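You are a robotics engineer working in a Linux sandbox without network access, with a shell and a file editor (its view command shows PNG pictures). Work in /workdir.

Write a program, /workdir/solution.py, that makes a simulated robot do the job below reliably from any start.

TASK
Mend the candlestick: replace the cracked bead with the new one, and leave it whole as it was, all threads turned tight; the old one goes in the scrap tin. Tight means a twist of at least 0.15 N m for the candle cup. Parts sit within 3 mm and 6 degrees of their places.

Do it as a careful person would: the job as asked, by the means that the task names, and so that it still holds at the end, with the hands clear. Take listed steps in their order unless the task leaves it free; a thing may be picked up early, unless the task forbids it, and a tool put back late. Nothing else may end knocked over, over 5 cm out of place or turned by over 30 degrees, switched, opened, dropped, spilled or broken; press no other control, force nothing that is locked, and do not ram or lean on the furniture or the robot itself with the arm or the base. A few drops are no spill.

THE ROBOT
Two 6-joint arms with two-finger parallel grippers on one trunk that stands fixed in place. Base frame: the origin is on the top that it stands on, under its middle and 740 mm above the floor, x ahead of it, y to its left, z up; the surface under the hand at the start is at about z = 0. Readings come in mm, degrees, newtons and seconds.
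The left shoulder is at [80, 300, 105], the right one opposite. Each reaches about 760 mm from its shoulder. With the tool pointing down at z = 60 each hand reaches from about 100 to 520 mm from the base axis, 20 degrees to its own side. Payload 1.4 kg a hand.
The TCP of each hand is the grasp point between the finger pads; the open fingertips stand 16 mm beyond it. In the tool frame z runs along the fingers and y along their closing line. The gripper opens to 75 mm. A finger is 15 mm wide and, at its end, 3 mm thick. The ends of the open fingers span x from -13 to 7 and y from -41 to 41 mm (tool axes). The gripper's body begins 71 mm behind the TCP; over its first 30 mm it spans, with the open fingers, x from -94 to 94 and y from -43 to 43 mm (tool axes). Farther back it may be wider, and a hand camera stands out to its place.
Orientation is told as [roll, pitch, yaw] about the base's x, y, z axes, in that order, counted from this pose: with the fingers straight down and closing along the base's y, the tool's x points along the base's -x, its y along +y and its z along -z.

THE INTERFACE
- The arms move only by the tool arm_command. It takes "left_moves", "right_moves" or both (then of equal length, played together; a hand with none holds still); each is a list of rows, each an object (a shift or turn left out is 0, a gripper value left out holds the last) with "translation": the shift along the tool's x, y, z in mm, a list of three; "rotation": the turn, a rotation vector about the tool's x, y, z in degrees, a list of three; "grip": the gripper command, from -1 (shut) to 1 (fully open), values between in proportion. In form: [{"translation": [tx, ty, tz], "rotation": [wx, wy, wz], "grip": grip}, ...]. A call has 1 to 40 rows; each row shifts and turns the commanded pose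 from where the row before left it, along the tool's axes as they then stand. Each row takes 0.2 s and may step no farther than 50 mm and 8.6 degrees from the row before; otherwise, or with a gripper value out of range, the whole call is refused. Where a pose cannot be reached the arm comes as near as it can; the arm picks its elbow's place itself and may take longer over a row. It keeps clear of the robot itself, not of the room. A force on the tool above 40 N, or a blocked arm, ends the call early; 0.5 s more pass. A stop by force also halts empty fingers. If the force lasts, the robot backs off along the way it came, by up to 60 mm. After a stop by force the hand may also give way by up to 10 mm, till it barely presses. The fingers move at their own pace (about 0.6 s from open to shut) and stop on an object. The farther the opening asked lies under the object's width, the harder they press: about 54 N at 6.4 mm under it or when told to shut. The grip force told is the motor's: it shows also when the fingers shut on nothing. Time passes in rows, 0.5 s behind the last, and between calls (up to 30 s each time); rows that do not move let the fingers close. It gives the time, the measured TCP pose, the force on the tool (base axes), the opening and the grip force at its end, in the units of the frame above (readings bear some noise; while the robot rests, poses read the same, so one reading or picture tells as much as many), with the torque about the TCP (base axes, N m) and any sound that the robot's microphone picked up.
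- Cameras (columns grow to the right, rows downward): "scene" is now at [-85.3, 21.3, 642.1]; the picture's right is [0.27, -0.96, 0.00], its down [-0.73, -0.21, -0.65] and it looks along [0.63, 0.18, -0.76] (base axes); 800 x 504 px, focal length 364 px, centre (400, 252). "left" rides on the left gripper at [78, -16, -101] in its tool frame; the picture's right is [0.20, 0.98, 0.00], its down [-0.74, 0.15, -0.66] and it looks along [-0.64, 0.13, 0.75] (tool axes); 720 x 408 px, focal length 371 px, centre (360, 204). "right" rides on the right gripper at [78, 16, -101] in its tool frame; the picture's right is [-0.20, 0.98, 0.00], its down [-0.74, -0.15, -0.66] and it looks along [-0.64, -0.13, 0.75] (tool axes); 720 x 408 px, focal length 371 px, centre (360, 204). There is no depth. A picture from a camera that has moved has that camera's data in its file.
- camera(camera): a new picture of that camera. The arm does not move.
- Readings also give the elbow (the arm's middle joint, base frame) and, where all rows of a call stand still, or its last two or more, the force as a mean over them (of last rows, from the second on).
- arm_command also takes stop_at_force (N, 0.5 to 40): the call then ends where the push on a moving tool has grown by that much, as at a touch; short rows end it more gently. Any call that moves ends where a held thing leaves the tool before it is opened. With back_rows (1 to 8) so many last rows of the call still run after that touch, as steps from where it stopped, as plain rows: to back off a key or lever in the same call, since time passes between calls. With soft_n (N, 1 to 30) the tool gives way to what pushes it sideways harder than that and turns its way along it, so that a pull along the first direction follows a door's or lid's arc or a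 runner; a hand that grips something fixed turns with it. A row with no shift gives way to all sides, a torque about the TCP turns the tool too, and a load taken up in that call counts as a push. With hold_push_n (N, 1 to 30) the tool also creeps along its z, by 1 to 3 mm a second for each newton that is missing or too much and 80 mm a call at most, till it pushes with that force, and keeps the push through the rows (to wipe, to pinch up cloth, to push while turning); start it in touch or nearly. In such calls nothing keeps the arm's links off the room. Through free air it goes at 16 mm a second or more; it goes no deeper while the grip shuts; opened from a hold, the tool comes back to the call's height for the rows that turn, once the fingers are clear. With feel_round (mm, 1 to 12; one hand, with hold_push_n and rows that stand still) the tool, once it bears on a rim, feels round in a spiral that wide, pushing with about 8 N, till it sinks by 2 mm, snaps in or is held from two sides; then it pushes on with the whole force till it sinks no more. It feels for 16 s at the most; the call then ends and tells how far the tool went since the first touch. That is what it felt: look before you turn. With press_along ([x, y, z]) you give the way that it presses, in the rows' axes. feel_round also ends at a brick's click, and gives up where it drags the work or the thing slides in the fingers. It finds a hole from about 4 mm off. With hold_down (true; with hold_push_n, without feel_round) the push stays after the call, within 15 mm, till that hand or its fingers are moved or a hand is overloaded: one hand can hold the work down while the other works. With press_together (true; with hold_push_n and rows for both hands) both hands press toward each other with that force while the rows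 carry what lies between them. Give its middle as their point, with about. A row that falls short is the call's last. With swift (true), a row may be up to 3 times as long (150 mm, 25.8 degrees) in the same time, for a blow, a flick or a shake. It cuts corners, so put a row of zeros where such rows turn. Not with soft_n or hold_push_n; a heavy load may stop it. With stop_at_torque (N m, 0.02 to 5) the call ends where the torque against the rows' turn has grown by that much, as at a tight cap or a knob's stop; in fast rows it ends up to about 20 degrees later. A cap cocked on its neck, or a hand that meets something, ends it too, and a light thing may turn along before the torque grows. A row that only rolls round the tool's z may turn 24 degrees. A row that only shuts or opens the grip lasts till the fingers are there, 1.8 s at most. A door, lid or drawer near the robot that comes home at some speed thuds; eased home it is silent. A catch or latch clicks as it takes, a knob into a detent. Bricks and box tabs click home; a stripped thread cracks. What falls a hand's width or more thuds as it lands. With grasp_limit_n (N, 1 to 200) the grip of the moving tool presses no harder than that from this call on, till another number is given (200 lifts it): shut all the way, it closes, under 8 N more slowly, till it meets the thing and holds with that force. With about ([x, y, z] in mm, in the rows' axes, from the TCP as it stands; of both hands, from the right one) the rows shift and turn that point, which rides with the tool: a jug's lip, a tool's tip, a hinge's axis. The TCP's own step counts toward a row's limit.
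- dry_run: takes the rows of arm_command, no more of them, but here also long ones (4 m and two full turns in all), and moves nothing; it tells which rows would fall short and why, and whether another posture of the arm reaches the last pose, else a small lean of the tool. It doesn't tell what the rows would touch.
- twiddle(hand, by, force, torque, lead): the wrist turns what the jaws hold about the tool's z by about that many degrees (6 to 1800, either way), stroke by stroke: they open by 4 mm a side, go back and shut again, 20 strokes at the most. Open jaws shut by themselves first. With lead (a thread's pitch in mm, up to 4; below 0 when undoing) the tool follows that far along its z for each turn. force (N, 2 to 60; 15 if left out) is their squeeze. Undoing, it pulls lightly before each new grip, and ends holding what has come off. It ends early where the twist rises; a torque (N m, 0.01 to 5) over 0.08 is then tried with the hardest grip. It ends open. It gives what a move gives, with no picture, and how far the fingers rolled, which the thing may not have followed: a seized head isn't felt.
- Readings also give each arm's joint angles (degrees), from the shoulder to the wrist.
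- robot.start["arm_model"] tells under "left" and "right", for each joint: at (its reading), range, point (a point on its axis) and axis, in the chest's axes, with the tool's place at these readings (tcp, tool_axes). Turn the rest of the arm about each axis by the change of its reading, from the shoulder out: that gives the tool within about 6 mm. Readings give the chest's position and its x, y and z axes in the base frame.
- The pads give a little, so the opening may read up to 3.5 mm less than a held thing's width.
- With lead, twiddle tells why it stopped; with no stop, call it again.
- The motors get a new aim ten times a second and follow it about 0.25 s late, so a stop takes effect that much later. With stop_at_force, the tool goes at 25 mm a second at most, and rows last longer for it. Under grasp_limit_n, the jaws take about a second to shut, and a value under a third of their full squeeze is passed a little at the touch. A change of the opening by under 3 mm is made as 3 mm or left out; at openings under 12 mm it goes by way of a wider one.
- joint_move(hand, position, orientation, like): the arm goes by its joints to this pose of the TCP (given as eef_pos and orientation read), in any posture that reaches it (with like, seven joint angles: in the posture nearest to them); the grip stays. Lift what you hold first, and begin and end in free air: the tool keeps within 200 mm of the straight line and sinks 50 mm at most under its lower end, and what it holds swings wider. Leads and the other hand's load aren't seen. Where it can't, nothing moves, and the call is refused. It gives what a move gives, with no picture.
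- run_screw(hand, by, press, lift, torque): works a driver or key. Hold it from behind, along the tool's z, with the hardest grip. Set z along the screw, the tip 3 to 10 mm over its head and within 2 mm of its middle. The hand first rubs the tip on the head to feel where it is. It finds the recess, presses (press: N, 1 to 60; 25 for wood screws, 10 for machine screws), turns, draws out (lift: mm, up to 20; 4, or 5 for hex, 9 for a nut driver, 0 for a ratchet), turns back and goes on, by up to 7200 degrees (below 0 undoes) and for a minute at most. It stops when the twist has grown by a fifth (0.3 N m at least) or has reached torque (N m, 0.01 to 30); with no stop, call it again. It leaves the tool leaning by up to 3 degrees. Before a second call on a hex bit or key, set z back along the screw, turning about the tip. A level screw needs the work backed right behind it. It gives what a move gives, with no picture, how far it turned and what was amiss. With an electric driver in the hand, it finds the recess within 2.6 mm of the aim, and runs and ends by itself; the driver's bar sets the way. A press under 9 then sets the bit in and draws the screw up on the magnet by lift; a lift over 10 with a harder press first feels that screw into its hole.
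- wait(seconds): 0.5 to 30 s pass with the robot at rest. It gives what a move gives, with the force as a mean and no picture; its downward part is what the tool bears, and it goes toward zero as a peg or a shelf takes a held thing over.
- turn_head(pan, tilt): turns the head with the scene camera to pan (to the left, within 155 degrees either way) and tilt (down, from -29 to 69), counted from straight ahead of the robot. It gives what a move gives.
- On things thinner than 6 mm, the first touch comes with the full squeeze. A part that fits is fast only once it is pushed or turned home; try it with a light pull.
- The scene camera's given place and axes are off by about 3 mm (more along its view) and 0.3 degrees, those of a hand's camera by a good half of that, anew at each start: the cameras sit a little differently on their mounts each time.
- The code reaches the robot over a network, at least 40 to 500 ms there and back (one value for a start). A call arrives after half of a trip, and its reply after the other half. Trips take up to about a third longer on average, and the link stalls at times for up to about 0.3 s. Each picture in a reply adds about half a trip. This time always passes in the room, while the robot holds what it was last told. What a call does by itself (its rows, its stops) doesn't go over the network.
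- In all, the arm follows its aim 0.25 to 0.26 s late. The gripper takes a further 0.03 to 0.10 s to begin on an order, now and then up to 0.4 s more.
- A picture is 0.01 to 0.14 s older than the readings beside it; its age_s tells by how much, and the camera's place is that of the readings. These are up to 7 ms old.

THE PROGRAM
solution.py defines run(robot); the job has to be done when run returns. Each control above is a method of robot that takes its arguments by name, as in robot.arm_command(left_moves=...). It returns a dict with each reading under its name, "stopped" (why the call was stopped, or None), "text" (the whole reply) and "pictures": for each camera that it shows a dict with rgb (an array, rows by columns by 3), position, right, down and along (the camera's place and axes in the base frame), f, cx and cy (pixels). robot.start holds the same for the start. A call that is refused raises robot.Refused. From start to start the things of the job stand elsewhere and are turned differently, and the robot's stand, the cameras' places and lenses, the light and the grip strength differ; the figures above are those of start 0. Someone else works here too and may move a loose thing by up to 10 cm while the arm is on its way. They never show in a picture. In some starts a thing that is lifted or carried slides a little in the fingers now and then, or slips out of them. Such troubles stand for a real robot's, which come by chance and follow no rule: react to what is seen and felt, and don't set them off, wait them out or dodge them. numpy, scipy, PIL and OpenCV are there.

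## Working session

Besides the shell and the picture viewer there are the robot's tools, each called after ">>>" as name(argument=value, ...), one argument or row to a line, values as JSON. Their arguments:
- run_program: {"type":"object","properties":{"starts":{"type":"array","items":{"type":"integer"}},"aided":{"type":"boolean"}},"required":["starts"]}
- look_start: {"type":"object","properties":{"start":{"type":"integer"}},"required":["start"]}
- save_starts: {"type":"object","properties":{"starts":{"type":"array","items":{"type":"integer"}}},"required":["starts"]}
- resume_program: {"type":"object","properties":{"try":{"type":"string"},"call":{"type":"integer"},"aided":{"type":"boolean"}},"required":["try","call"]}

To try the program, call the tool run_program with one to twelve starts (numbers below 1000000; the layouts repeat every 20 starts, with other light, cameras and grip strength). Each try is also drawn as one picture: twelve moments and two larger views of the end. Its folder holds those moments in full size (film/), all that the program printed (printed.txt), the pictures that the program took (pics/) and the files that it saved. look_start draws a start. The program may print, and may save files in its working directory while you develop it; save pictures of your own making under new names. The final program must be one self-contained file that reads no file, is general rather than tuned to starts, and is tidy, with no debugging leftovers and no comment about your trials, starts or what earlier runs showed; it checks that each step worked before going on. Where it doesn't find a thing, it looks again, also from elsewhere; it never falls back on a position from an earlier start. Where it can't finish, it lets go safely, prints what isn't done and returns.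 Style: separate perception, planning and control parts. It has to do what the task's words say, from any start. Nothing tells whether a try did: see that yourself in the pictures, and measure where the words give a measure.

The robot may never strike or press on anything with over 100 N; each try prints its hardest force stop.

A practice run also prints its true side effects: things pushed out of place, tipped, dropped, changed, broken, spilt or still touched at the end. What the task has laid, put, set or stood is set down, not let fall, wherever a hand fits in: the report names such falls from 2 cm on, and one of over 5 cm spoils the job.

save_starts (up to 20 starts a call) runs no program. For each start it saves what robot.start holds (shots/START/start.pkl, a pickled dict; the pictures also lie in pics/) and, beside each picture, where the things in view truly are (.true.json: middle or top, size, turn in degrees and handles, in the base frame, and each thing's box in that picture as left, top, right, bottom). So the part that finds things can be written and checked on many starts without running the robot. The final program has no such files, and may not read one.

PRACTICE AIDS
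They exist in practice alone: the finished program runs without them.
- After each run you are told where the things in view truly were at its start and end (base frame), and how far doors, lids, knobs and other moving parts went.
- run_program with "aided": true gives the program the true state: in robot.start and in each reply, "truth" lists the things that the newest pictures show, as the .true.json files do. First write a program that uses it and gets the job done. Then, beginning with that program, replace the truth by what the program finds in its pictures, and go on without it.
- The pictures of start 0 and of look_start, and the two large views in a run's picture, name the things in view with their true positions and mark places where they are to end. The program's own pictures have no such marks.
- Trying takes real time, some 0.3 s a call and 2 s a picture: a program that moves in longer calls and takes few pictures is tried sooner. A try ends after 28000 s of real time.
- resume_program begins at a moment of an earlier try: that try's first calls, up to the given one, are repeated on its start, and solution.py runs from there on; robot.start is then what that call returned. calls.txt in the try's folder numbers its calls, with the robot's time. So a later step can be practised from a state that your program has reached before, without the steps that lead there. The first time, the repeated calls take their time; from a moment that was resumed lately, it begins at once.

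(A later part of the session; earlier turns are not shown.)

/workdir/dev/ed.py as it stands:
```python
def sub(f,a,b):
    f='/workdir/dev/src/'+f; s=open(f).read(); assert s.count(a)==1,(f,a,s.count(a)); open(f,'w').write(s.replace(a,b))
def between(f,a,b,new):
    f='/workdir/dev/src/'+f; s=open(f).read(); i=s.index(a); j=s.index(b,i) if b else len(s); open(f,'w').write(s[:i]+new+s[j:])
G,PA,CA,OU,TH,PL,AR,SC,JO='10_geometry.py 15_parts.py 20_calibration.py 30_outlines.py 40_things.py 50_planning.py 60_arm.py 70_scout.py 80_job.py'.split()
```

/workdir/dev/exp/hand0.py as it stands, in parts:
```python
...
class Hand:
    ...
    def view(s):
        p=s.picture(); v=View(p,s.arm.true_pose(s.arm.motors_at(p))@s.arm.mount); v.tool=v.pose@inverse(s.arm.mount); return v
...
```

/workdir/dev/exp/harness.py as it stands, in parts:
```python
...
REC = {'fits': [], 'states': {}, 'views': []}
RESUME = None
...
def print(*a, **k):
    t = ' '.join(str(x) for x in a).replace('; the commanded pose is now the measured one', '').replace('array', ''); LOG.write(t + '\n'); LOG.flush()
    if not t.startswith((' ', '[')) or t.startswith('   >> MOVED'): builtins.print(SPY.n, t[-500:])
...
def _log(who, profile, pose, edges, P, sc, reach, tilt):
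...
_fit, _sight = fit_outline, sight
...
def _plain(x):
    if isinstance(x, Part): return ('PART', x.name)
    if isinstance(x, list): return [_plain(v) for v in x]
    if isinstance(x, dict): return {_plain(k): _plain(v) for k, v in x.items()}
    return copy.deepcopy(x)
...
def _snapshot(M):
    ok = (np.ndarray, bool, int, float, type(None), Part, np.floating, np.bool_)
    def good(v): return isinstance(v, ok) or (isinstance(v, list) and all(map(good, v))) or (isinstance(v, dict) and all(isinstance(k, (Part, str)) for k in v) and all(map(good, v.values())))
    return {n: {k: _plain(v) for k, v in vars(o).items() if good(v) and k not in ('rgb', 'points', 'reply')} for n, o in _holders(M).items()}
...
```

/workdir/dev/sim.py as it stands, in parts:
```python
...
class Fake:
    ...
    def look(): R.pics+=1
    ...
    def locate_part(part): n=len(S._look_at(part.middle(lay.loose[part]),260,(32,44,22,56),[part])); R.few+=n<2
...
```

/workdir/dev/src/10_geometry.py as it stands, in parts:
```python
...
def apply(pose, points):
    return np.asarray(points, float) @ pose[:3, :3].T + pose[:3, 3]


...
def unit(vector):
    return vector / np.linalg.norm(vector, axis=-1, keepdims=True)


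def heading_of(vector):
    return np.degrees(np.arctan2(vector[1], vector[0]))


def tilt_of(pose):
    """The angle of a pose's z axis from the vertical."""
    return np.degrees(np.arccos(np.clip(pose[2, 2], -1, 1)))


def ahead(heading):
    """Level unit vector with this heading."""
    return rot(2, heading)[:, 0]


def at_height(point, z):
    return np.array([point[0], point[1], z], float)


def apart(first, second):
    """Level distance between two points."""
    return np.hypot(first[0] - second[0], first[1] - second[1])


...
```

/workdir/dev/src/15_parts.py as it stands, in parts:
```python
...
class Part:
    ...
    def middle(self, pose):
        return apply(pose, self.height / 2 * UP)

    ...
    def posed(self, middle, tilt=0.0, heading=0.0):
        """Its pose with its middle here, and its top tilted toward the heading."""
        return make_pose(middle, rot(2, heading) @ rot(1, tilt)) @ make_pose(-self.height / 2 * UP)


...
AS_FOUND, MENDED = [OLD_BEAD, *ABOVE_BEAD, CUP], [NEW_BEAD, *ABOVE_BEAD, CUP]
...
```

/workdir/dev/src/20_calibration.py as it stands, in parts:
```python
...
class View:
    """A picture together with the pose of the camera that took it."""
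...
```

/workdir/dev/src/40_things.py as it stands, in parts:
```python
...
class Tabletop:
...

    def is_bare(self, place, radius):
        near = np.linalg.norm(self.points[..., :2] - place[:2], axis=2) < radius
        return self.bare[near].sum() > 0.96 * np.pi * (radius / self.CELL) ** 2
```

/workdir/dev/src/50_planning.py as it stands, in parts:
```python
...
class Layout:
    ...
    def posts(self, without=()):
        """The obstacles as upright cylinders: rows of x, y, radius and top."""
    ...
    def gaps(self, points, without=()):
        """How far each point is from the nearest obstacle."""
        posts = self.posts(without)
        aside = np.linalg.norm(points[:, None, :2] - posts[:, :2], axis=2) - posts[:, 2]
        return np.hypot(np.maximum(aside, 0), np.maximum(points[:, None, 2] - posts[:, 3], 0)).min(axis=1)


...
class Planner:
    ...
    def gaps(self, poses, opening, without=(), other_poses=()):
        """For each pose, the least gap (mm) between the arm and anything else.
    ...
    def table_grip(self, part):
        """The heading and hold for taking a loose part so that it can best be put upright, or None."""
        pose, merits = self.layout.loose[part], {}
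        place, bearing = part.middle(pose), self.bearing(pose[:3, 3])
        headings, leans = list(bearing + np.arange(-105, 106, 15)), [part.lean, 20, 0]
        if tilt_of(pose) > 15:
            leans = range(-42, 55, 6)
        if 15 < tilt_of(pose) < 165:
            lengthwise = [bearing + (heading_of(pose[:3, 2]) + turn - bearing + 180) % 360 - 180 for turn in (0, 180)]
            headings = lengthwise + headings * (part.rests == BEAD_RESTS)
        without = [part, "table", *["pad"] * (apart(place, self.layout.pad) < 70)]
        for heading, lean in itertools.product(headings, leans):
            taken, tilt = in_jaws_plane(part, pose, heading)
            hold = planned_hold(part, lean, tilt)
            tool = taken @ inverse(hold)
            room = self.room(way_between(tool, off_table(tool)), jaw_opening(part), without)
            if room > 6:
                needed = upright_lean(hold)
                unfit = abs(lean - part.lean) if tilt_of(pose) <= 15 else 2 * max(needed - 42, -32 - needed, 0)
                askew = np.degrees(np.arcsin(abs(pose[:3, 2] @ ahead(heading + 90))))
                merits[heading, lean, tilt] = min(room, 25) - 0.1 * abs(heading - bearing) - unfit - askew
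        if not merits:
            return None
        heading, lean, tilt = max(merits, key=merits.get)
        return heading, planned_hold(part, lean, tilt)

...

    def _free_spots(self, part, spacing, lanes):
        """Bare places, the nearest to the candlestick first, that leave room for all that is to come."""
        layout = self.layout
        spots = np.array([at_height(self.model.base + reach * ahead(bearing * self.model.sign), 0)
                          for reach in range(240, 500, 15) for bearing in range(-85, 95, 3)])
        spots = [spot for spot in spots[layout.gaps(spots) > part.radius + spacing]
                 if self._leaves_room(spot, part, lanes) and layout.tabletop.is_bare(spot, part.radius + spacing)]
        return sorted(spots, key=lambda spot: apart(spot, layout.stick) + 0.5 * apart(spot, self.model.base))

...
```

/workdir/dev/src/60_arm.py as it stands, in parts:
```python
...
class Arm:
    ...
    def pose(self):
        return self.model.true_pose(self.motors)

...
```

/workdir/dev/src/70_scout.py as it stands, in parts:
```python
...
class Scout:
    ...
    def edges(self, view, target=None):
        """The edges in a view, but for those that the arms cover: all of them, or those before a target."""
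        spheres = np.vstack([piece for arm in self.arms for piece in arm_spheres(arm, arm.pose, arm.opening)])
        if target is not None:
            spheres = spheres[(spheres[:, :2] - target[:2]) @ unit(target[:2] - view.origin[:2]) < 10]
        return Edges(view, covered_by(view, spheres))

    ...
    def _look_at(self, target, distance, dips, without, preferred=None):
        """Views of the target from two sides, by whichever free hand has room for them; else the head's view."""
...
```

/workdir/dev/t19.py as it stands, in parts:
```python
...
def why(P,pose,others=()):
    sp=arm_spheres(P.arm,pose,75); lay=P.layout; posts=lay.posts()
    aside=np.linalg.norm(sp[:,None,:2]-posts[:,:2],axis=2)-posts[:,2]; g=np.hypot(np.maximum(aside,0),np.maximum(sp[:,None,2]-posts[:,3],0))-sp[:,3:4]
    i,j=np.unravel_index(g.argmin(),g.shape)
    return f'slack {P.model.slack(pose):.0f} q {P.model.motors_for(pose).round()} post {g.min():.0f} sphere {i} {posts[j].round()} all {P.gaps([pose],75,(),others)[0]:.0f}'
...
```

```bash
cd /workdir/dev; cat exp/harness.py sim.py simall.sh mk.sh mkr.sh lg.sh rec.py st.py ed.py py
```

```text
# ---- development harness
import pickle, time, sys, traceback, functools
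np.set_printoptions(suppress=True, linewidth=220, precision=1)
REC = {'fits': [], 'states': {}, 'views': []}
RESUME = None
import builtins
LOG = open('log.txt', 'w')
def print(*a, **k):
    t = ' '.join(str(x) for x in a).replace('; the commanded pose is now the measured one', '').replace('array', ''); LOG.write(t + '\n'); LOG.flush()
    if not t.startswith((' ', '[')) or t.startswith('   >> MOVED'): builtins.print(SPY.n, t[-500:])
#RESUME#
PARTS = {p.name: p for p in AS_FOUND + [NEW_BEAD]}
TRUE = {'lower collar': 'silver collar', 'upper collar': 'silver collar', 'baluster': 'silver baluster', 'red bead': 'jasper bead'}
class Spy:
    def __init__(s, robot): s.r = robot; s.start = robot.start; s.Refused = robot.Refused; s.n = 0; s.pics = 0; s.t = 0; s.seen = {}; s.tw = 0; s.tws = []; s.feel = None; s.tcps = [robot.start['left_eef_pos'], robot.start['right_eef_pos']]
    def __getattr__(s, name):
        def call(**kw):
            r = getattr(s.r, name)(**kw); s.n += 1; s.t = r.get('time', s.t)
            if r.get('stopped') or r.get('sound'): print('   !!', s.n, s.t, r.get('stopped'), r.get('sound'), 'twist', r['left_wrist_torque'][2], 'w', r['left_grip_width'], r['right_grip_width'], 'yaw', r['left_orientation'][2])
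            if 'left the tool' in (r.get('stopped') or ''):
                h = [TRUE.get(a.held.name, a.held.name) for a in MENDER.arms if a.held]; print('SLIP', h, r['left_eef_pos'], [(t['centre'], t['tilt']) for t in r.get('truth') or [] if t['name'] in h])
            if 'out of reach' in r.get('text', ''): print('   !! REACH', s.n, [l for l in r['text'].split(chr(10)) if 'out of reach' in l], r['left_eef_pos'], r['right_eef_pos'])
            for t in r.get('truth') or []:
                if t['name'] == 'candlestick foot':
                    old = s.seen.setdefault('f', t['centre'])
                    if apart(old, t['centre']) > 1.5 or t['tilt'] > 1: print('   >> foot', s.n, old, t['centre'], t['tilt']); s.seen['f'] = t['centre']
            s.truth = r.get('truth') or []
            if name == 'arm_command': s.tws.append(r['left_wrist_torque'][2])
            if len(kw.get('left_moves') or []) > 5 and r['left_grip_width'] < 45: s.tw = r['left_wrist_torque'][2]
            if getattr(s, 'feel', None) is not None and name == 'arm_command':
                ts = {t['name']: t for t in s.truth if 'centre' in t}; a = MENDER.left; c, ft = max([t for t in s.truth if a.held and t['name'] == TRUE.get(a.held.name, a.held.name)], key=lambda t: t['centre'][2], default=None), ts.get('candlestick foot')
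                P = a.model.true_pose(a.model.solve(read_tool_pose(r, 'left')))
                print('   feel', (P - s.feel)[:3, 3], 'goal', (a.goal_pose - s.feel)[:2, 3], r['left_wrist_force'], c and ft and (np.subtract(c['centre'], ft['centre']) - (0, 0, 85 + a.held.height / 2), c['tilt'], ft['tilt']))
            if name == 'camera':
                s.pics += 1
                for p in r['pictures'].values(): p['n'] = s.pics; p['truth'] = r.get('truth') or []
            tcps = [r.get(k + '_eef_pos') for k in ('left', 'right')] if 'left_eef_pos' in r else s.tcps
            held = [TRUE.get(a.held.name, a.held.name) for a in MENDER.arms if a.held] if 'MENDER' in globals() else []
            for t in s.truth:
                if 'centre' not in t or t['name'] in ('silver collar', 'stick tin'): continue
                old, was = s.seen.get(t['name'], (t['centre'], None))
                near = t['name'] in held or min(np.linalg.norm(np.subtract(p, t['centre'])) for p in tcps + s.tcps) < 70
                if np.linalg.norm(np.subtract(old, t['centre'])) > 8 and not near and not was and not (t['centre'][2] > 40 and 'foot' not in t['name']): print('   >> MOVED', t['name'], old, t['centre'], t.get('tilt'))
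                s.seen[t['name']] = (t['centre'], near)
            s.tcps = tcps
            return r
        return call
_vi = View.__init__
def _view_init(s, picture, pose=None):
    _vi(s, picture, pose); s.n = picture.get('n'); s.truth = picture.get('truth', [])
    if pose is not None: REC['views'].append((s.n, s.pose, s.focal, s.centre, None, s.truth))
View.__init__ = _view_init
def _log(who, profile, pose, edges, P, sc, reach, tilt):
    foot = profile[-1, 1] > 100
    mid = apply(P, [0, 0, (85 if foot else profile[-1, 1] / 2)])
    ts = [t for e in edges for t in e.view.truth if 'centre' in t and foot == ('foot' in t['name']) and t['name'] not in ('black bead pad', 'scrap tin')]
    t = min(ts, key=lambda t: np.linalg.norm(mid - t['centre'])) if ts else None
    d = inverse(pose) @ P
    if who != 'find_rod' or reach[0] < 6: print(f"   {who} #{[e.view.n for e in edges]} {sc:.2f} at {P[:3,3]} d {P[:3,3]-pose[:3,3]}", t and f"| {t['name']} err {mid - t['centre']} t{t.get('tilt')} y{t.get('yaw')}")
    REC['fits'].append(dict(who=who, profile=profile, guess=pose, pose=P, score=sc, truth=t, reach=reach, tilt=tilt,
        arms=[(a.pose, a.opening, a.held and a.held.name, a.hold) for a in MENDER.arms], threaded=[p.name for p in MENDER.layout.threaded],
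        views=[(e.view.n, e.view.pose, e.view.focal, e.view.centre, np.packbits(e.hidden), e.view.truth) for e in edges]))
_fit, _sight = fit_outline, sight
def fit_outline(profile, pose, edges, reach, **kw):
    tilt = 0; P, sc = _fit(profile, pose, edges, reach, **kw); who = sys._getframe(1).f_code.co_name
    if 'finest' not in kw and who != 'sight': _log(who, profile, pose, edges, P, sc, reach, tilt)
    return P, sc
def sight(profile, pose, edges, reach, **kw):
    tilt = 0; P, sc = _sight(profile, pose, edges, reach, **kw); _log(sys._getframe(1).f_code.co_name, profile, pose, [edges], P, sc, reach, tilt)
    return P, sc
def _plain(x):
    if isinstance(x, Part): return ('PART', x.name)
    if isinstance(x, list): return [_plain(v) for v in x]
    if isinstance(x, dict): return {_plain(k): _plain(v) for k, v in x.items()}
    return copy.deepcopy(x)
def _rich(x):
    if isinstance(x, tuple) and x[:1] == ('PART',): return PARTS[x[1]]
    if isinstance(x, list): return [_rich(v) for v in x]
    if isinstance(x, dict): return {_rich(k): _rich(v) for k, v in x.items()}
    return x
def _holders(M):
    c = M.scout.calibration
    return dict(M=M, S=M.scout, lay=M.layout, T=M.layout.tabletop, L=M.left, R=M.right, KL=M.left.model, KR=M.right.model, scene=c.scene, C=c)
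def _snapshot(M):
    ok = (np.ndarray, bool, int, float, type(None), Part, np.floating, np.bool_)
    def good(v): return isinstance(v, ok) or (isinstance(v, list) and all(map(good, v))) or (isinstance(v, dict) and all(isinstance(k, (Part, str)) for k in v) and all(map(good, v.values())))
    return {n: {k: _plain(v) for k, v in vars(o).items() if good(v) and k not in ('rgb', 'points', 'reply')} for n, o in _holders(M).items()}
def _trace(cls, names):
    for n in names:
        def wrap(f, n=n):
            @functools.wraps(f)
            def g(s, *a, **k):
                if n == 'next_step':
                    if s.calibrated: REC['states'][SPY.n] = _snapshot(s)
                    return f(s, *a, **k)
                n0 = SPY.n
                if n not in ('locate_at_tip', '_close_on', '_regrip_cup'): print(f"[{SPY.n} {SPY.t:.0f}s] {n}", *[getattr(x, 'name', None) or getattr(x, 'side', '') for x in a], *[x.held.name for x in a if getattr(x, 'held', None)], flush=True)
                if n == '_feel_for_hole': SPY.feel = a[1]
                try: r = f(s, *a, **k)
                finally: SPY.feel = None
                if n == '_feel_for_hole': print('   passes', SPY.n - n0 - 1, (a[0].pose - a[1])[:3, 3])
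                if n == '_close_on': print('   width', a[0].opening - 2 * a[1].radius)
                if n == 'locate_at_tip':
                    ts = [t for t in SPY.truth if 'centre' in t]; foot = [t for t in ts if 'foot' in t['name']]; h = max([t for t in ts if t['name'] == TRUE.get(a[0].held.name, a[0].held.name)], key=lambda t: t['centre'][2], default=None)
                    print('   offset', r[1][:3, 3] - r[0] - 170 * UP, foot and h and ('true', np.subtract(h['centre'], foot[0]['centre'])[:2], h['centre'][2] - a[0].held.height / 2 - 170, h['tilt']), 'hold', apply(inverse(a[0].pose) @ r[1], a[0].held.grip_height * UP))
                if n == '_regrip_cup':
                    ts = {t['name']: t for t in SPY.truth if 'centre' in t}; c, ft = ts.get('candle cup'), ts.get('candlestick foot')
                    print('   cup', round(s.layout.cup_turns, 2), c and (c['yaw'], c['centre'][2]), ft and ft['yaw'], c and ft and (c['yaw'] - ft['yaw'] + 180) % 360 - 180, 'twist', SPY.tw)
                if n == '_release_cup':
                    ts = {t['name']: t for t in SPY.truth if 'centre' in t}; c, ft = ts.get('candle cup'), ts.get('candlestick foot')
                    print('CUP', round(s.layout.cup_turns, 2), c and ft and (c['yaw'] - ft['yaw'] + 180) % 360 - 180, 'from', REC.get('rel0'))
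                if n == '_regrip_cup' and s.layout.cup_turns == 4: REC['rel0'] = c and ft and (c['yaw'] - ft['yaw'] + 180) % 360 - 180
                if n in ('finds_on_rod', 'finds_in_tin'): print('   ->', r)
                if n == '_turn_home': print('   home', r, SPY.n - n0 - 3, SPY.tws[-(SPY.n - n0 - 3):])
                if n == 'calibrate': c = s.calibration; print('  ', c.errors, c.leaflet[:3, 3])
                return r
            return g
        if hasattr(cls, n): setattr(cls, n, wrap(getattr(cls, n)))
_trace(Mender, [n for n in vars(Mender) if callable(getattr(Mender, n)) and n[0] != '_'] + ['_feel_for_hole', '_hold_foot', '_close_on', '_regrip_cup', '_release_cup', '_turn_home'])
_trace(Scout, ['calibrate', 'survey', '_search_stick', '_search_new_bead', 'find_on_table', 'finds_on_rod', 'finds_in_tin', 'locate_at_tip'])
def run(robot):
    global SPY, MENDER; SPY = Spy(robot); t0 = time.process_time()
    try:
        if RESUME:
            old = pickle.load(open(f'/workdir/runs/{RESUME[0]}/log.pkl', 'rb')); SPY.start = {**old['start'], **{k: v for k, v in robot.start.items() if k != 'pictures'}}; SPY.n = RESUME[1]
            REC['start'] = old['start']; MENDER = M = Mender(SPY)
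            M.scout.calibration = Calibration({a.side: a.model for a in M.arms}, SPY.start['pictures']['scene'])
            for n, o in _holders(M).items(): vars(o).update(_rich(old['states'][RESUME[1]][n]))
            (RESUME[2] if len(RESUME) > 2 else Mender.mend)(M)
        else:
            REC['start'] = {k: v for k, v in robot.start.items()}; MENDER = Mender(SPY); MENDER.mend()
    except Exception: print('CRASH ' + traceback.format_exc()[-900:])
    print('END', SPY.n, SPY.t, SPY.pics, 'cpu', round(time.process_time() - t0)); pickle.dump(REC, open('log.pkl', 'wb'))
"""Offline planner test: a kinematic robot, with perception replaced by the layout's truth."""
from t8 import *
import traceback
class Fake:
    class Refused(Exception): pass
    def __init__(s,seed):
        s.start=dict(pickle.load(open(f'../shots/{seed%20}/start.pkl','rb'))); s.r=dict(s.start,stopped=None,text=''); s.calls=0; s.rows=0; s.pics=0
        s.P={k:read_tool_pose(s.start,k) for k in('left','right')}; s.M=None; s.turn=0
    def arm_command(s,left_moves=None,right_moves=None,**kw):
        k='left' if left_moves else 'right'; s.calls+=1; r=dict(s.r,stopped=None); h0=heading_of(s.P[k][:3,2])
        for row in left_moves or right_moves:
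            s.rows+=1; s.P[k]=s.P[k]@make_pose(row.get('translation',[0,0,0]),from_rotvec(row.get('rotation',[0,0,0])))
            if 'grip' in row: r[k+'_grip_width']=(row['grip']+1)*37.5+(10 if 'grasp_limit_n' in kw else 0)
        r['left_wrist_torque']=[0,0,.4*(s.turn>1460)]
        if 'stop_at_torque' in kw:
            s.turn+=abs(h0-heading_of(s.P[k][:3,2]))
            if s.turn>1460: r['stopped']='torque'
        r[k+'_eef_pos']=s.P[k][:3,3]; r[k+'_orientation']=Rotation.from_matrix(s.P[k][:3,:3]@FINGERS_DOWN).as_euler('xyz',degrees=True); s.r=r; return r
def world(seed,moves=None):
    d=LAY[seed%20]; R=Fake(seed); M=Mender(R); S=M.scout; lay=M.layout; t=d['candlestick leaflet']
    lay.leaflet=make_pose(t['centre'],rot(2,t['yaw']+90)@rot(1,30)@np.array([[0,0,1],[-1,0,0],[0,-1,0.]]))
    T=lay.tabletop; T.bare[:]=(T.points[...,1]<(535 if seed%20==9 else 620))&(T.points[...,0]<640)&(T.points[...,0]>-50)
    g=lambda n,z=0: at_height(d[n]['centre'],z)+(moves or {}).get(n,0)
    lay.loose[NEW_BEAD]=make_pose(g('black bead pad',8)); lay.stick,lay.tin,lay.pad=g('candlestick foot'),g('scrap tin'),g('black bead pad')
    def look(): R.pics+=1
    lay.wall=T.left_edge(); M.calibrated=M.surveyed=True; S.finds_in_tin=lambda:True
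    for a in S.arms:
        a.look=look; a.friction=a.FRICTION=np.full(6,1e-3); a.BACKLASH=np.zeros(6); a._give=lambda m:np.full(6,1e-6)
        a.move(S.plan[a].swing(a.goal_pose,S.plan[a].high_pose(35)))
    S.edges=lambda *v:None
    def locate_part(part): n=len(S._look_at(part.middle(lay.loose[part]),260,(32,44,22,56),[part])); R.few+=n<2
    R.few=0; S.locate_part=locate_part; S.locate_tin=lambda:None; S.locate_at_tip=lambda a:(lay.stick,a.pose@a.hold); S._scene_view=lambda:None; M._feel_for_hole=lambda a,p:None
    return R,M
fit_outline=lambda prof,pose,*a,**k:(pose,.6); sight=fit_outline; sits_on_rod=shows_tin=lambda *a:True
import lib
for n in('fit_outline','sight','sits_on_rod','shows_tin'): setattr(lib,n,globals()[n])
def chart(lay,s):
    im=np.full((260,380,3),255,np.uint8); px=lambda p:(int((650-p[1])/2.5),int((600-p[0])/2.5))
    for x,y,r,t in lay.posts(['table']): cv2.circle(im,px((x,y)),int(r/2.5),(0,0,0),1)
    cv2.line(im,*[px(apply(lay.leaflet,[x,150,0])) for x in(-210,210)],(255,0,0),2)
    for k,p in enumerate(list(lay.loose.values())[1:]): cv2.putText(im,str(k),px(p[:3,3]+[-10,10,0]),0,.4,(0,0,255))
    cv2.putText(im,str(s),(3,15),0,.5,(0,0,0)); cv2.rectangle(im,(0,0),(379,259),(0,0,0)); return im
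def one(seed,moves=None):
    R,M=world(seed,moves); t0=time.time(); notes=[]; slow=[]
    for a,p in M.plan.items():
        def wrap(p=p,f=p.route,w=p.watch_pose,st=p.stroke):
            def route(g,o):
                t=time.time(); r=f(g,o); slow.append((round(time.time()-t,1),len(r or []),(round(min(p.gaps([g],o)[0],99)),sys._getframe(2).f_code.co_name))); return r
            def watch(o):
                r=w(o)
                if sys._getframe(1).f_code.co_name=='thread_on': notes.append(None if r is None else round(heading_of(r[:3,2])-heading_of(o[:3,2])))
                return r
            def stroke():
                r=st(); notes.append(r and ('stroke',round(r[1]-r[0]))); return r
            p.route,p.watch_pose,p.stroke=route,watch,stroke
        wrap()
    try:
        M.scout.locate_stick(); n=0
        while not M.done:
            M.next_step(); n+=1; assert n<60
            if M.scrapped and not hasattr(M,'im'): M.im=chart(M.layout,seed); cv2.imwrite(f'/tmp/lay{seed}.png',M.im)
        res='ok'
    except Trouble as e: res=f'FAIL {e} threaded {len(M.layout.threaded)} '+' '.join(f.name for f in traceback.extract_tb(e.__traceback__)[2:4])
    print(seed,M.layout.stick[:2],res,R.calls,R.rows,R.pics,'few',R.few,notes,'slowest',max(slow or [0]),'legs',max([s[1] for s in slow]+[0]),'gap',min([s[2] for s in slow]+[(99,'')]),round(time.time()-t0),flush=True)
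if __name__=='__main__':
    for s in map(int,sys.argv[1:]): one(s)
(OMP_NUM_THREADS=1 python sim.py 0 1 2 3 4 5 6 7 8 9 > /tmp/s1 2>&1 &  OMP_NUM_THREADS=1 python sim.py 10 11 12 13 14 15 16 17 18 19 > /tmp/s2 2>&1; wait); cat /tmp/s1 /tmp/s2
#!/bin/bash
cd /workdir/dev; python - "$@" <<'P'
import sys,glob
open('../solution.py','w').write('\n\n'.join(open(f).read() for f in sorted(glob.glob('src/*.py')))+''.join(open(f).read() for f in sys.argv[1:]))
P
#!/bin/bash
# mkr.sh "('027_start3', 155)"  -> harness with resume
cd /workdir/dev; python - "$1" <<'P'
import sys
open('/tmp/h.py','w').write(open('exp/harness.py').read().replace('#RESUME#','RESUME = '+sys.argv[1]))
P
./mk.sh ${2:-} /tmp/h.py
#!/bin/bash
# lg.sh RUN [pattern]: compact log
grep -E "^\[|Trouble|>>|!!|passes|offset${2:+|$2}" /workdir/runs/$1/log.txt | cut -c1-150 | awk '/^\[/{l=$0; next} {if(l)print l; l=""; print}'
from lib import *
from sheet import sheet
from PIL import Image
def load(run):
    d=f'../runs/{run}'; REC=pickle.load(open(d+'/log.pkl','rb'))
    files=sorted([f for f in glob.glob(d+'/pics/*.png') if not os.path.basename(f).startswith('000_')],key=lambda f:int(os.path.basename(f).split('_')[0]))
    return REC,files
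def edges_of(files,v):
    n,pose,f,c,mask,truth=v; rgb=np.array(Image.open(files[n-1]).convert('RGB'))
    view=View(dict(rgb=rgb,f=f,cx=c[0]+.5,cy=c[1]+.5),pose); view.truth=truth; view.n=n
    return Edges(view,np.unpackbits(mask)[:rgb.shape[0]*rgb.shape[1]].reshape(rgb.shape[:2])>0)
def overlay(e,shapes,crop=None,zoom=1):
    im=e.view.rgb.copy(); im[e.hidden]=(im[e.hidden]*0.8+[0,0,40]).astype(np.uint8)
    im=cv2.resize(im,None,fx=zoom,fy=zoom,interpolation=cv2.INTER_CUBIC)
    for prof,P,col in shapes:
        pts,_=outline(prof,apply(inverse(P),e.view.origin),2.0)
        for p in (e.view.project(apply(P,pts))+.5)*zoom-.5:
            if np.abs(p).max()<5000: cv2.circle(im,tuple(int(round(x)) for x in p),0 if zoom<2 else 1,col,-1)
    if crop:
        c,w,h=crop; x,y=(e.view.project(c)*zoom).astype(int); im=cv2.copyMakeBorder(im,999,999,999,999,cv2.BORDER_CONSTANT)[y+999-h*zoom//2:y+999+h*zoom//2,x+999-w*zoom//2:x+999+w*zoom//2].copy()
    cv2.putText(im,str(e.view.n),(3,14),0,.5,(255,255,0)); return im
from sim import *
PARTS = {p.name: p for p in AS_FOUND + [NEW_BEAD]}
def _rich(x):
    if isinstance(x, tuple) and x[:1] == ('PART',): return PARTS[x[1]]
    if isinstance(x, list): return [_rich(v) for v in x]
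    if isinstance(x, dict): return {_rich(k): _rich(v) for k, v in x.items()}
    return x
def state(run,call):
    old=pickle.load(open(f'../runs/{run}/log.pkl','rb')); R,M=world(int(run.split('start')[1]))
    for n,o in dict(M=M,S=M.scout,lay=M.layout,T=M.layout.tabletop,L=M.left,R=M.right,KL=M.left.model,KR=M.right.model).items(): vars(o).update(_rich(old['states'][call][n]))
    for a in M.arms:
        P=a.model.chain(a.goal)[0]; R.P[a.side]=a.aim=P; R.r[a.side+'_eef_pos']=P[:3,3]; R.r[a.side+'_orientation']=Rotation.from_matrix(P[:3,:3]@FINGERS_DOWN).as_euler('xyz',degrees=True); a.reply=R.r
    return R,M
def sub(f,a,b):
    f='/workdir/dev/src/'+f; s=open(f).read(); assert s.count(a)==1,(f,a,s.count(a)); open(f,'w').write(s.replace(a,b))
def between(f,a,b,new):
    f='/workdir/dev/src/'+f; s=open(f).read(); i=s.index(a); j=s.index(b,i) if b else len(s); open(f,'w').write(s[:i]+new+s[j:])
G,PA,CA,OU,TH,PL,AR,SC,JO='10_geometry.py 15_parts.py 20_calibration.py 30_outlines.py 40_things.py 50_planning.py 60_arm.py 70_scout.py 80_job.py'.split()
#!/bin/bash
cd /workdir/dev; PYTHONPATH=.:$PYTHONPATH python "$@"
```

```bash
cd /workdir/dev; cat lib.py t8.py | head -40; cat > /tmp/e.py <<'E'
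s=open('/workdir/dev/sim.py').read()
s=s.replace("def locate_part(part): n=len(S._look_at(part.middle(lay.loose[part]),260,(32,44,22,56),[part])); R.few+=n<2","def locate_part(part,rivals=()): n=len(S._look_at(part.middle(lay.loose[part]),260,(32,44,22,56,70),[part])); R.few+=n<2")
s=s.replace("lay.posts(['table'])","lay.posts()")
s=s.replace("def look(): R.pics+=1","def look(a): R.pics+=1; return type('V',(),dict(origin=apply(a.pose,a.model.mount[:3,3])))")
s=s.replace("a.look=look;","a.look=lambda a=a:look(a);")
s=s.replace("            p.route,p.watch_pose,p.stroke=route,watch,stroke","""            p.route,p.watch_pose,p.stroke=route,watch,stroke
            for nm in ('parking_pose','table_grip'):
                def timed(*a,f=getattr(p,nm),nm=nm):
                    t=time.time(); r=f(*a); R.tm[nm]=max(R.tm.get(nm,0),round(time.time()-t,1)); return r
                setattr(p,nm,timed)""")
s=s.replace("notes=[]; slow=[]","notes=[]; slow=[]; R.tm={}").replace("round(time.time()-t0),flush","R.tm,round(time.time()-t0),flush")
open('/workdir/dev/sim.py','w').write(s)
s=open('/workdir/dev/exp/harness.py').read()
a=s.index("_fit, _sight = fit_outline"); b=s.index("def _plain(x)")
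s=s[:a]+'''_fit, _sight, _lying, _changed = fit_outline, sight, find_lying, changed_places
def fit_outline(profile, pose, edges, reach, *a, **kw):
    tilt = 0; P, sc = _fit(profile, pose, edges, reach, *a, **kw); who = sys._getframe(1).f_code.co_name
    if 'finest' not in kw and not a: _log(who, profile, pose, edges, P, sc, reach, tilt)
    return P, sc
def sight(profile, pose, edges, reach, **kw):
    tilt = 0; P, sc = _sight(profile, pose, edges, reach, **kw); _log(sys._getframe(1).f_code.co_name, profile, pose, [edges], P, sc, reach, tilt)
    return P, sc
def find_lying(part, middle, edges):
    t0 = time.process_time(); P, sc = _lying(part, middle, edges)
    _log(f'lying {part.name} tilt {tilt_of(P):.0f} h {heading_of(P[:3, 2]):.0f} ({time.process_time() - t0:.1f}s)', part.profile, part.posed(middle), edges, P, sc, (0,), part.name)
    return P, sc
def changed_places(before, edges, pad):
    r = _changed(before, edges, pad); print('   changed', before.n, edges.view.n, [p[:2].round() for p in r[:14]]); return r
'''+s[b:]
s=s.replace("""                    if s.calibrated: REC['states'][SPY.n] = _snapshot(s)
""","""                    if s.calibrated: REC['states'][SPY.n] = _snapshot(s)
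                    if s.scout.first_views: REC['first'] = [vars(v) for v in s.scout.first_views]
""")
s=s.replace("""            (RESUME[2] if""","""            M.scout.first_views = []
            for d in old.get('first', []): v = View.__new__(View); vars(v).update(d); M.scout.first_views.append(v)
            (RESUME[2] if""")
open('/workdir/dev/exp/harness.py','w').write(s)
E
./py /tmp/e.py; ./mk.sh exp/harness.py; bash simall.sh
```

```text
import glob,os
_d=os.path.dirname(os.path.abspath(__file__))
exec(compile(''.join(open(f).read() for f in sorted(glob.glob(_d+'/src/*.py'))),'solution_src','exec'))
import pickle,time,sys
np.set_printoptions(suppress=True,linewidth=200,precision=2)
from lib import *
import json,glob
LAY=[]
for s in range(20):
    d={}
    for f in glob.glob(f'../shots/{s}/pics/*.true.json'):
        j=json.load(open(f)); j=j if isinstance(j,list) else j.get('things',j)
        for t in j:
            if 'centre' in t: d[t['name']]=t
    LAY.append(d)
if __name__=='__main__':
  st=pickle.load(open('../shots/17/start.pkl','rb')); K=Kinematics('right',st); print(K.limits)
  for s,d in enumerate(LAY):
    if 'candlestick foot' not in d: print(s,d.keys()); continue
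    c=at_height(d['candlestick foot']['centre'],0); b=heading_of(c-K.base); o=[]
    for roll in(90,-90):
      for dh in(-20,0,20,40):
        R=leaning(b+dh,55)@rot(2,roll); tip=c-ahead(b+dh)*24+[0,0,18]
        o.append(round(K.slack(make_pose(tip-R@[0,0,16],R))))
    print(s,c,round(b),o,[ (d[n]['centre'][:2],d[n]['yaw']) for n in('scrap tin','black bead pad','candlestick leaflet') if n in d])
Traceback (most recent call last):
  File "/workdir/dev/sim.py", line 70, in <module>
    for s in map(int,sys.argv[1:]): one(s)
                                    ~~~^^^
  File "/workdir/dev/sim.py", line 64, in one
    M.next_step(); n+=1; assert n<60
    ~~~~~~~~~~~^^
  File "solution_src", line 1746, in next_step
  File "solution_src", line 1824, in take_from_table
  File "solution_src", line 1832, in _pick_up
  File "/workdir/dev/sim.py", line 58, in timed
    t=time.time(); r=f(*a); R.tm[nm]=max(R.tm.get(nm,0),round(time.time()-t,1)); return r
                     ~^^^^
  File "solution_src", line 1212, in table_grip
TypeError: can't multiply sequence by non-int of type 'numpy.bool'
Traceback (most recent call last):
  File "/workdir/dev/sim.py", line 70, in <module>
    for s in map(int,sys.argv[1:]): one(s)
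                                    ~~~^^^
  File "/workdir/dev/sim.py", line 64, in one
    M.next_step(); n+=1; assert n<60
    ~~~~~~~~~~~^^
  File "solution_src", line 1746, in next_step
  File "solution_src", line 1824, in take_from_table
  File "solution_src", line 1832, in _pick_up
  File "/workdir/dev/sim.py", line 58, in timed
    t=time.time(); r=f(*a); R.tm[nm]=max(R.tm.get(nm,0),round(time.time()-t,1)); return r
                     ~^^^^
  File "solution_src", line 1212, in table_grip
TypeError: can't multiply sequence by non-int of type 'numpy.bool'
```

```bash
cd /workdir/dev; cat > /tmp/e.py <<'E'
from ed import *
sub(PL,'''without = [part, "table", *["pad"] * (apart(place, self.layout.pad) < 70)]''','''without = [part, "table", "pad" if apart(place, self.layout.pad) < 70 else None]''')
E
./py /tmp/e.py; ./mk.sh exp/harness.py; bash simall.sh
```

```text
0 [310. 150.] ok 377 3344 53 few 0 [('stroke', 100), 107, 107, 112, 112, 112, 112, 112, ('stroke', 100)] slowest (0.4, 3, (38, 'take_from_rod')) legs 3 gap (19, '_look_at') {'parking_pose': 5.6, 'table_grip': 0.2} 40
1 [226. -52.] ok 390 3334 52 few 1 [('stroke', 100), 111, 111, 111, 111, 111, 111, 111, ('stroke', 100)] slowest (0.4, 2, (22, 'thread_on')) legs 2 gap (18, '_look_at') {'parking_pose': 7.3, 'table_grip': 0.3} 48
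2 [193. 152.] ok 387 3517 49 few 0 [('stroke', 100), 107, 112, 112, 112, 107, 117, 122, ('stroke', 100)] slowest (0.4, 3, (40, 'take_from_rod')) legs 3 gap (21, '_pick_up') {'parking_pose': 6.5, 'table_grip': 0.2} 41
3 [127. 107.] ok 410 3804 52 few 1 [('stroke', 100), 257, 257, 116, 257, 242, 241, 227, ('stroke', 100)] slowest (1.0, 3, (40, 'take_from_rod')) legs 3 gap (12, '_pick_up') {'parking_pose': 4.6, 'table_grip': 0.2} 43
4 [243.  39.] ok 376 3276 53 few 0 [('stroke', 100), 107, 107, 107, 107, 107, 107, 107, ('stroke', 100)] slowest (0.2, 2, (45, 'park')) legs 2 gap (18, '_pick_up') {'parking_pose': 4.4, 'table_grip': 0.2} 35
5 [313. 192.] ok 381 3398 53 few 0 [('stroke', 100), 106, 111, 111, 106, 106, 106, 106, ('stroke', 100)] slowest (0.3, 2, (35, 'take_from_rod')) legs 2 gap (22, '_hold_foot') {'parking_pose': 3.8, 'table_grip': 0.2} 29
6 [342. 126.] ok 374 3305 52 few 1 [('stroke', 100), 108, 108, 108, 108, 108, 108, 108, ('stroke', 100)] slowest (0.2, 2, (35, 'take_from_rod')) legs 2 gap (20, '_pick_up') {'parking_pose': 4.1, 'table_grip': 0.2} 24
7 [318. 116.] ok 378 3328 53 few 0 [('stroke', 100), 104, 104, 104, 104, 104, 104, 104, ('stroke', 100)] slowest (0.2, 2, (49, '_look_at')) legs 2 gap (17, '_look_at') {'parking_pose': 3.6, 'table_grip': 0.2} 29
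8 [206. 147.] ok 382 3430 49 few 0 [('stroke', 100), 108, 108, 108, 108, 103, 103, 118, ('stroke', 100)] slowest (0.7, 3, (32, 'take_from_rod')) legs 3 gap (16, 'thread_on') {'parking_pose': 4.2, 'table_grip': 0.2} 34
9 [168.  94.] ok 382 3616 49 few 0 [('stroke', 100), 242, 242, 242, 227, 107, 107, 107, ('stroke', 100)] slowest (0.6, 3, (40, 'take_from_rod')) legs 3 gap (14, '_reach_for_cup') {'parking_pose': 4.8, 'table_grip': 0.2} 38
10 [179.  68.] ok 403 3530 57 few 0 [('stroke', 100), 105, 105, 120, 120, 120, 120, 120, ('stroke', 100)] slowest (0.6, 2, (74, '_look_at')) legs 2 gap (19, '_look_at') {'parking_pose': 7.6, 'table_grip': 0.3} 56
11 [202.  73.] ok 389 3455 53 few 0 [('stroke', 100), 107, 107, 112, 112, 127, 127, 127, ('stroke', 100)] slowest (0.6, 2, (71, '_look_at')) legs 2 gap (20, '_look_at') {'parking_pose': 4.5, 'table_grip': 0.2} 38
12 [235.  59.] ok 391 3417 56 few 1 [('stroke', 100), 103, 103, 108, 108, 108, 108, 108, ('stroke', 100)] slowest (0.3, 2, (42, 'park')) legs 3 gap (15, '_pick_up') {'parking_pose': 5.0, 'table_grip': 0.1} 38
13 [342. 137.] ok 376 3303 53 few 0 [('stroke', 100), 107, 107, 107, 107, 107, 107, 107, ('stroke', 100)] slowest (0.3, 3, (48, 'take_from_rod')) legs 3 gap (22, '_hold_foot') {'parking_pose': 4.2, 'table_grip': 0.2} 29
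14 [294. 161.] ok 385 3409 53 few 0 [('stroke', 100), 104, 104, 109, 109, 104, 104, 104, ('stroke', 100)] slowest (0.6, 3, (34, 'take_from_rod')) legs 3 gap (16, 'thread_on') {'parking_pose': 3.8, 'table_grip': 0.2} 28
15 [179.   0.] ok 418 3353 53 few 0 [('stroke', 80), 117, 117, 117, 117, 117, 117, 117, ('stroke', 80)] slowest (0.3, 2, (43, 'park')) legs 2 gap (19, '_pick_up') {'parking_pose': 5.0, 'table_grip': 0.2} 42
16 [384. 106.] ok 379 3269 51 few 2 [('stroke', 100), 112, 112, 112, 112, 112, 112, 112, ('stroke', 100)] slowest (0.3, 2, (41, 'park')) legs 2 gap (22, '_hold_foot') {'parking_pose': 3.8, 'table_grip': 0.2} 32
17 [280.  71.] ok 376 3268 53 few 0 [('stroke', 100), 105, 105, 105, 105, 105, 105, 105, ('stroke', 100)] slowest (0.3, 2, (45, 'park')) legs 2 gap (19, '_look_at') {'parking_pose': 4.4, 'table_grip': 0.1} 28
18 [390.  93.] ok 379 3233 51 few 2 [('stroke', 100), 112, 112, 112, 112, 112, 112, 112, ('stroke', 100)] slowest (0.3, 2, (27, 'thread_on')) legs 2 gap (6, '_pick_up') {'parking_pose': 3.9, 'table_grip': 0.2} 33
19 [322.  50.] ok 387 3342 56 few 1 [('stroke', 100), 107, 107, 107, 107, 107, 107, 107, ('stroke', 100)] slowest (0.3, 2, (45, 'park')) legs 3 gap (18, '_look_at') {'parking_pose': 4.8, 'table_grip': 0.1} 35
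```

```bash
cd /workdir/dev; cat > /tmp/e.py <<'E'
from ed import *
between(TH,"    def is_bare(self, place, radius):",None,'''    def are_bare(self, places, radius):
        """For each place, whether the wood has been seen all round it."""
        disc = cv2.getStructuringElement(cv2.MORPH_ELLIPSE, (2 * round(radius / self.CELL) + 1,) * 2)
        share = cv2.filter2D(np.float32(self.bare), -1, disc / disc.sum(), borderType=cv2.BORDER_CONSTANT)
        return ndimage.map_coordinates(share, ((places[:, :2] - self.CORNER) / self.CELL).T, order=0) > 0.96
''')
between(PL,"    def _free_spots(self",None,'''    def _free_spots(self, part, spacing, lane_share):
        """Bare places, the nearest to the candlestick first, that leave room for all that is to come."""
        layout, base = self.layout, self.model.base
        spots = np.array([at_height(base + reach * ahead(bearing * self.model.sign), 0)
                          for reach in range(240, 500, 15) for bearing in range(-85, 95, 3)])
        free = (layout.gaps(spots) > part.radius + spacing) & layout.tabletop.are_bare(spots, part.radius + spacing)
        for place, toward, width, length in self._lanes(part):
            way, offsets = unit(at_height(toward - place, 0)), spots - at_height(place, 0)
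            aside = offsets - np.clip(offsets @ way, 0, length)[:, None] * way
            free &= np.linalg.norm(aside, axis=1) > lane_share * width + part.radius
        return sorted(spots[free], key=lambda spot: apart(spot, layout.stick) + 0.5 * apart(spot, base))

    def _lanes(self, part):
        """The ways to the things that are wanted before this part: place, shoulder, half width and length."""
        layout, bases = self.layout, (self.model.base, self.other.model.base)
        lanes = [(layout.stick, base, 100, 220) for base in bases]
        lanes += [(layout.tin, min(bases, key=lambda base: base[1]), 110, 160)]
        return lanes + [(pose[:3, 3], self.model.base, other.radius + 42, 180) for other, pose in layout.loose.items()
                        if other not in MENDED or part not in MENDED or MENDED.index(other) < MENDED.index(part)]
''')
E
./py /tmp/e.py; ./mk.sh exp/harness.py; bash simall.sh | cut -c1-40,120-260
```

```text
0 [310. 150.] ok 377 3344 53 few 0 [('st3, (38, 'take_from_rod')) legs 3 gap (19, '_look_at') {'parking_pose': 0.4, 'table_grip': 0.2} 16
1 [226. -52.] ok 390 3334 52 few 1 [('st2, (97, 'rest')) legs 2 gap (18, '_look_at') {'parking_pose': 0.4, 'table_grip': 0.2} 17
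2 [193. 152.] ok 387 3517 49 few 0 [('st3, (40, 'take_from_rod')) legs 3 gap (21, '_pick_up') {'parking_pose': 0.3, 'table_grip': 0.2} 18
3 [127. 107.] ok 410 3804 52 few 1 [('st3, (40, 'take_from_rod')) legs 3 gap (12, '_pick_up') {'parking_pose': 0.6, 'table_grip': 0.2} 21
4 [243.  39.] ok 376 3276 53 few 0 [('st2, (45, 'park')) legs 2 gap (18, '_pick_up') {'parking_pose': 0.3, 'table_grip': 0.2} 14
5 [313. 192.] ok 381 3398 53 few 0 [('st2, (23, '_look_at')) legs 2 gap (22, '_hold_foot') {'parking_pose': 0.4, 'table_grip': 0.2} 19
6 [342. 126.] ok 374 3305 52 few 1 [('st2, (45, 'park')) legs 2 gap (20, '_pick_up') {'parking_pose': 0.3, 'table_grip': 0.2} 10
7 [318. 116.] ok 378 3328 53 few 0 [('st2, (41, 'take_from_rod')) legs 2 gap (17, '_look_at') {'parking_pose': 0.2, 'table_grip': 0.1} 9
8 [206. 147.] ok 382 3430 49 few 0 [('st3, (32, 'take_from_rod')) legs 3 gap (16, 'thread_on') {'parking_pose': 0.2, 'table_grip': 0.2} 12
9 [168.  94.] ok 382 3616 49 few 0 [('st3, (40, 'take_from_rod')) legs 3 gap (14, '_reach_for_cup') {'parking_pose': 0.1, 'table_grip': 0.2} 8
10 [179.  68.] ok 403 3530 57 few 0 [('s 2, (74, '_look_at')) legs 2 gap (19, '_look_at') {'parking_pose': 0.5, 'table_grip': 0.2} 18
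11 [202.  73.] ok 389 3455 53 few 0 [('s 2, (71, '_look_at')) legs 2 gap (20, '_look_at') {'parking_pose': 0.3, 'table_grip': 0.2} 15
12 [235.  59.] ok 391 3417 56 few 1 [('s 3, (42, 'take_from_rod')) legs 3 gap (15, '_pick_up') {'parking_pose': 0.4, 'table_grip': 0.2} 13
13 [342. 137.] ok 376 3303 53 few 0 [('s 3, (48, 'take_from_rod')) legs 3 gap (22, '_hold_foot') {'parking_pose': 0.2, 'table_grip': 0.2} 10
14 [294. 161.] ok 385 3409 53 few 0 [('s 3, (34, 'take_from_rod')) legs 3 gap (16, 'thread_on') {'parking_pose': 0.3, 'table_grip': 0.2} 12
15 [179.   0.] ok 418 3353 53 few 0 [('s, (39, '_look_at')) legs 2 gap (19, '_pick_up') {'parking_pose': 0.1, 'table_grip': 0.2} 13
16 [384. 106.] ok 379 3269 51 few 2 [('s 2, (58, '_look_at')) legs 2 gap (22, '_hold_foot') {'parking_pose': 0.2, 'table_grip': 0.2} 10
17 [280.  71.] ok 376 3268 53 few 0 [('s 2, (27, 'thread_on')) legs 2 gap (19, '_look_at') {'parking_pose': 0.2, 'table_grip': 0.2} 10
18 [390.  93.] ok 379 3233 51 few 2 [('s 2, (45, 'park')) legs 2 gap (6, '_pick_up') {'parking_pose': 0.2, 'table_grip': 0.2} 11
19 [322.  50.] ok 387 3342 56 few 1 [('s 3, (42, 'take_from_rod')) legs 3 gap (18, '_look_at') {'parking_pose': 0.5, 'table_grip': 0.2} 15
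```

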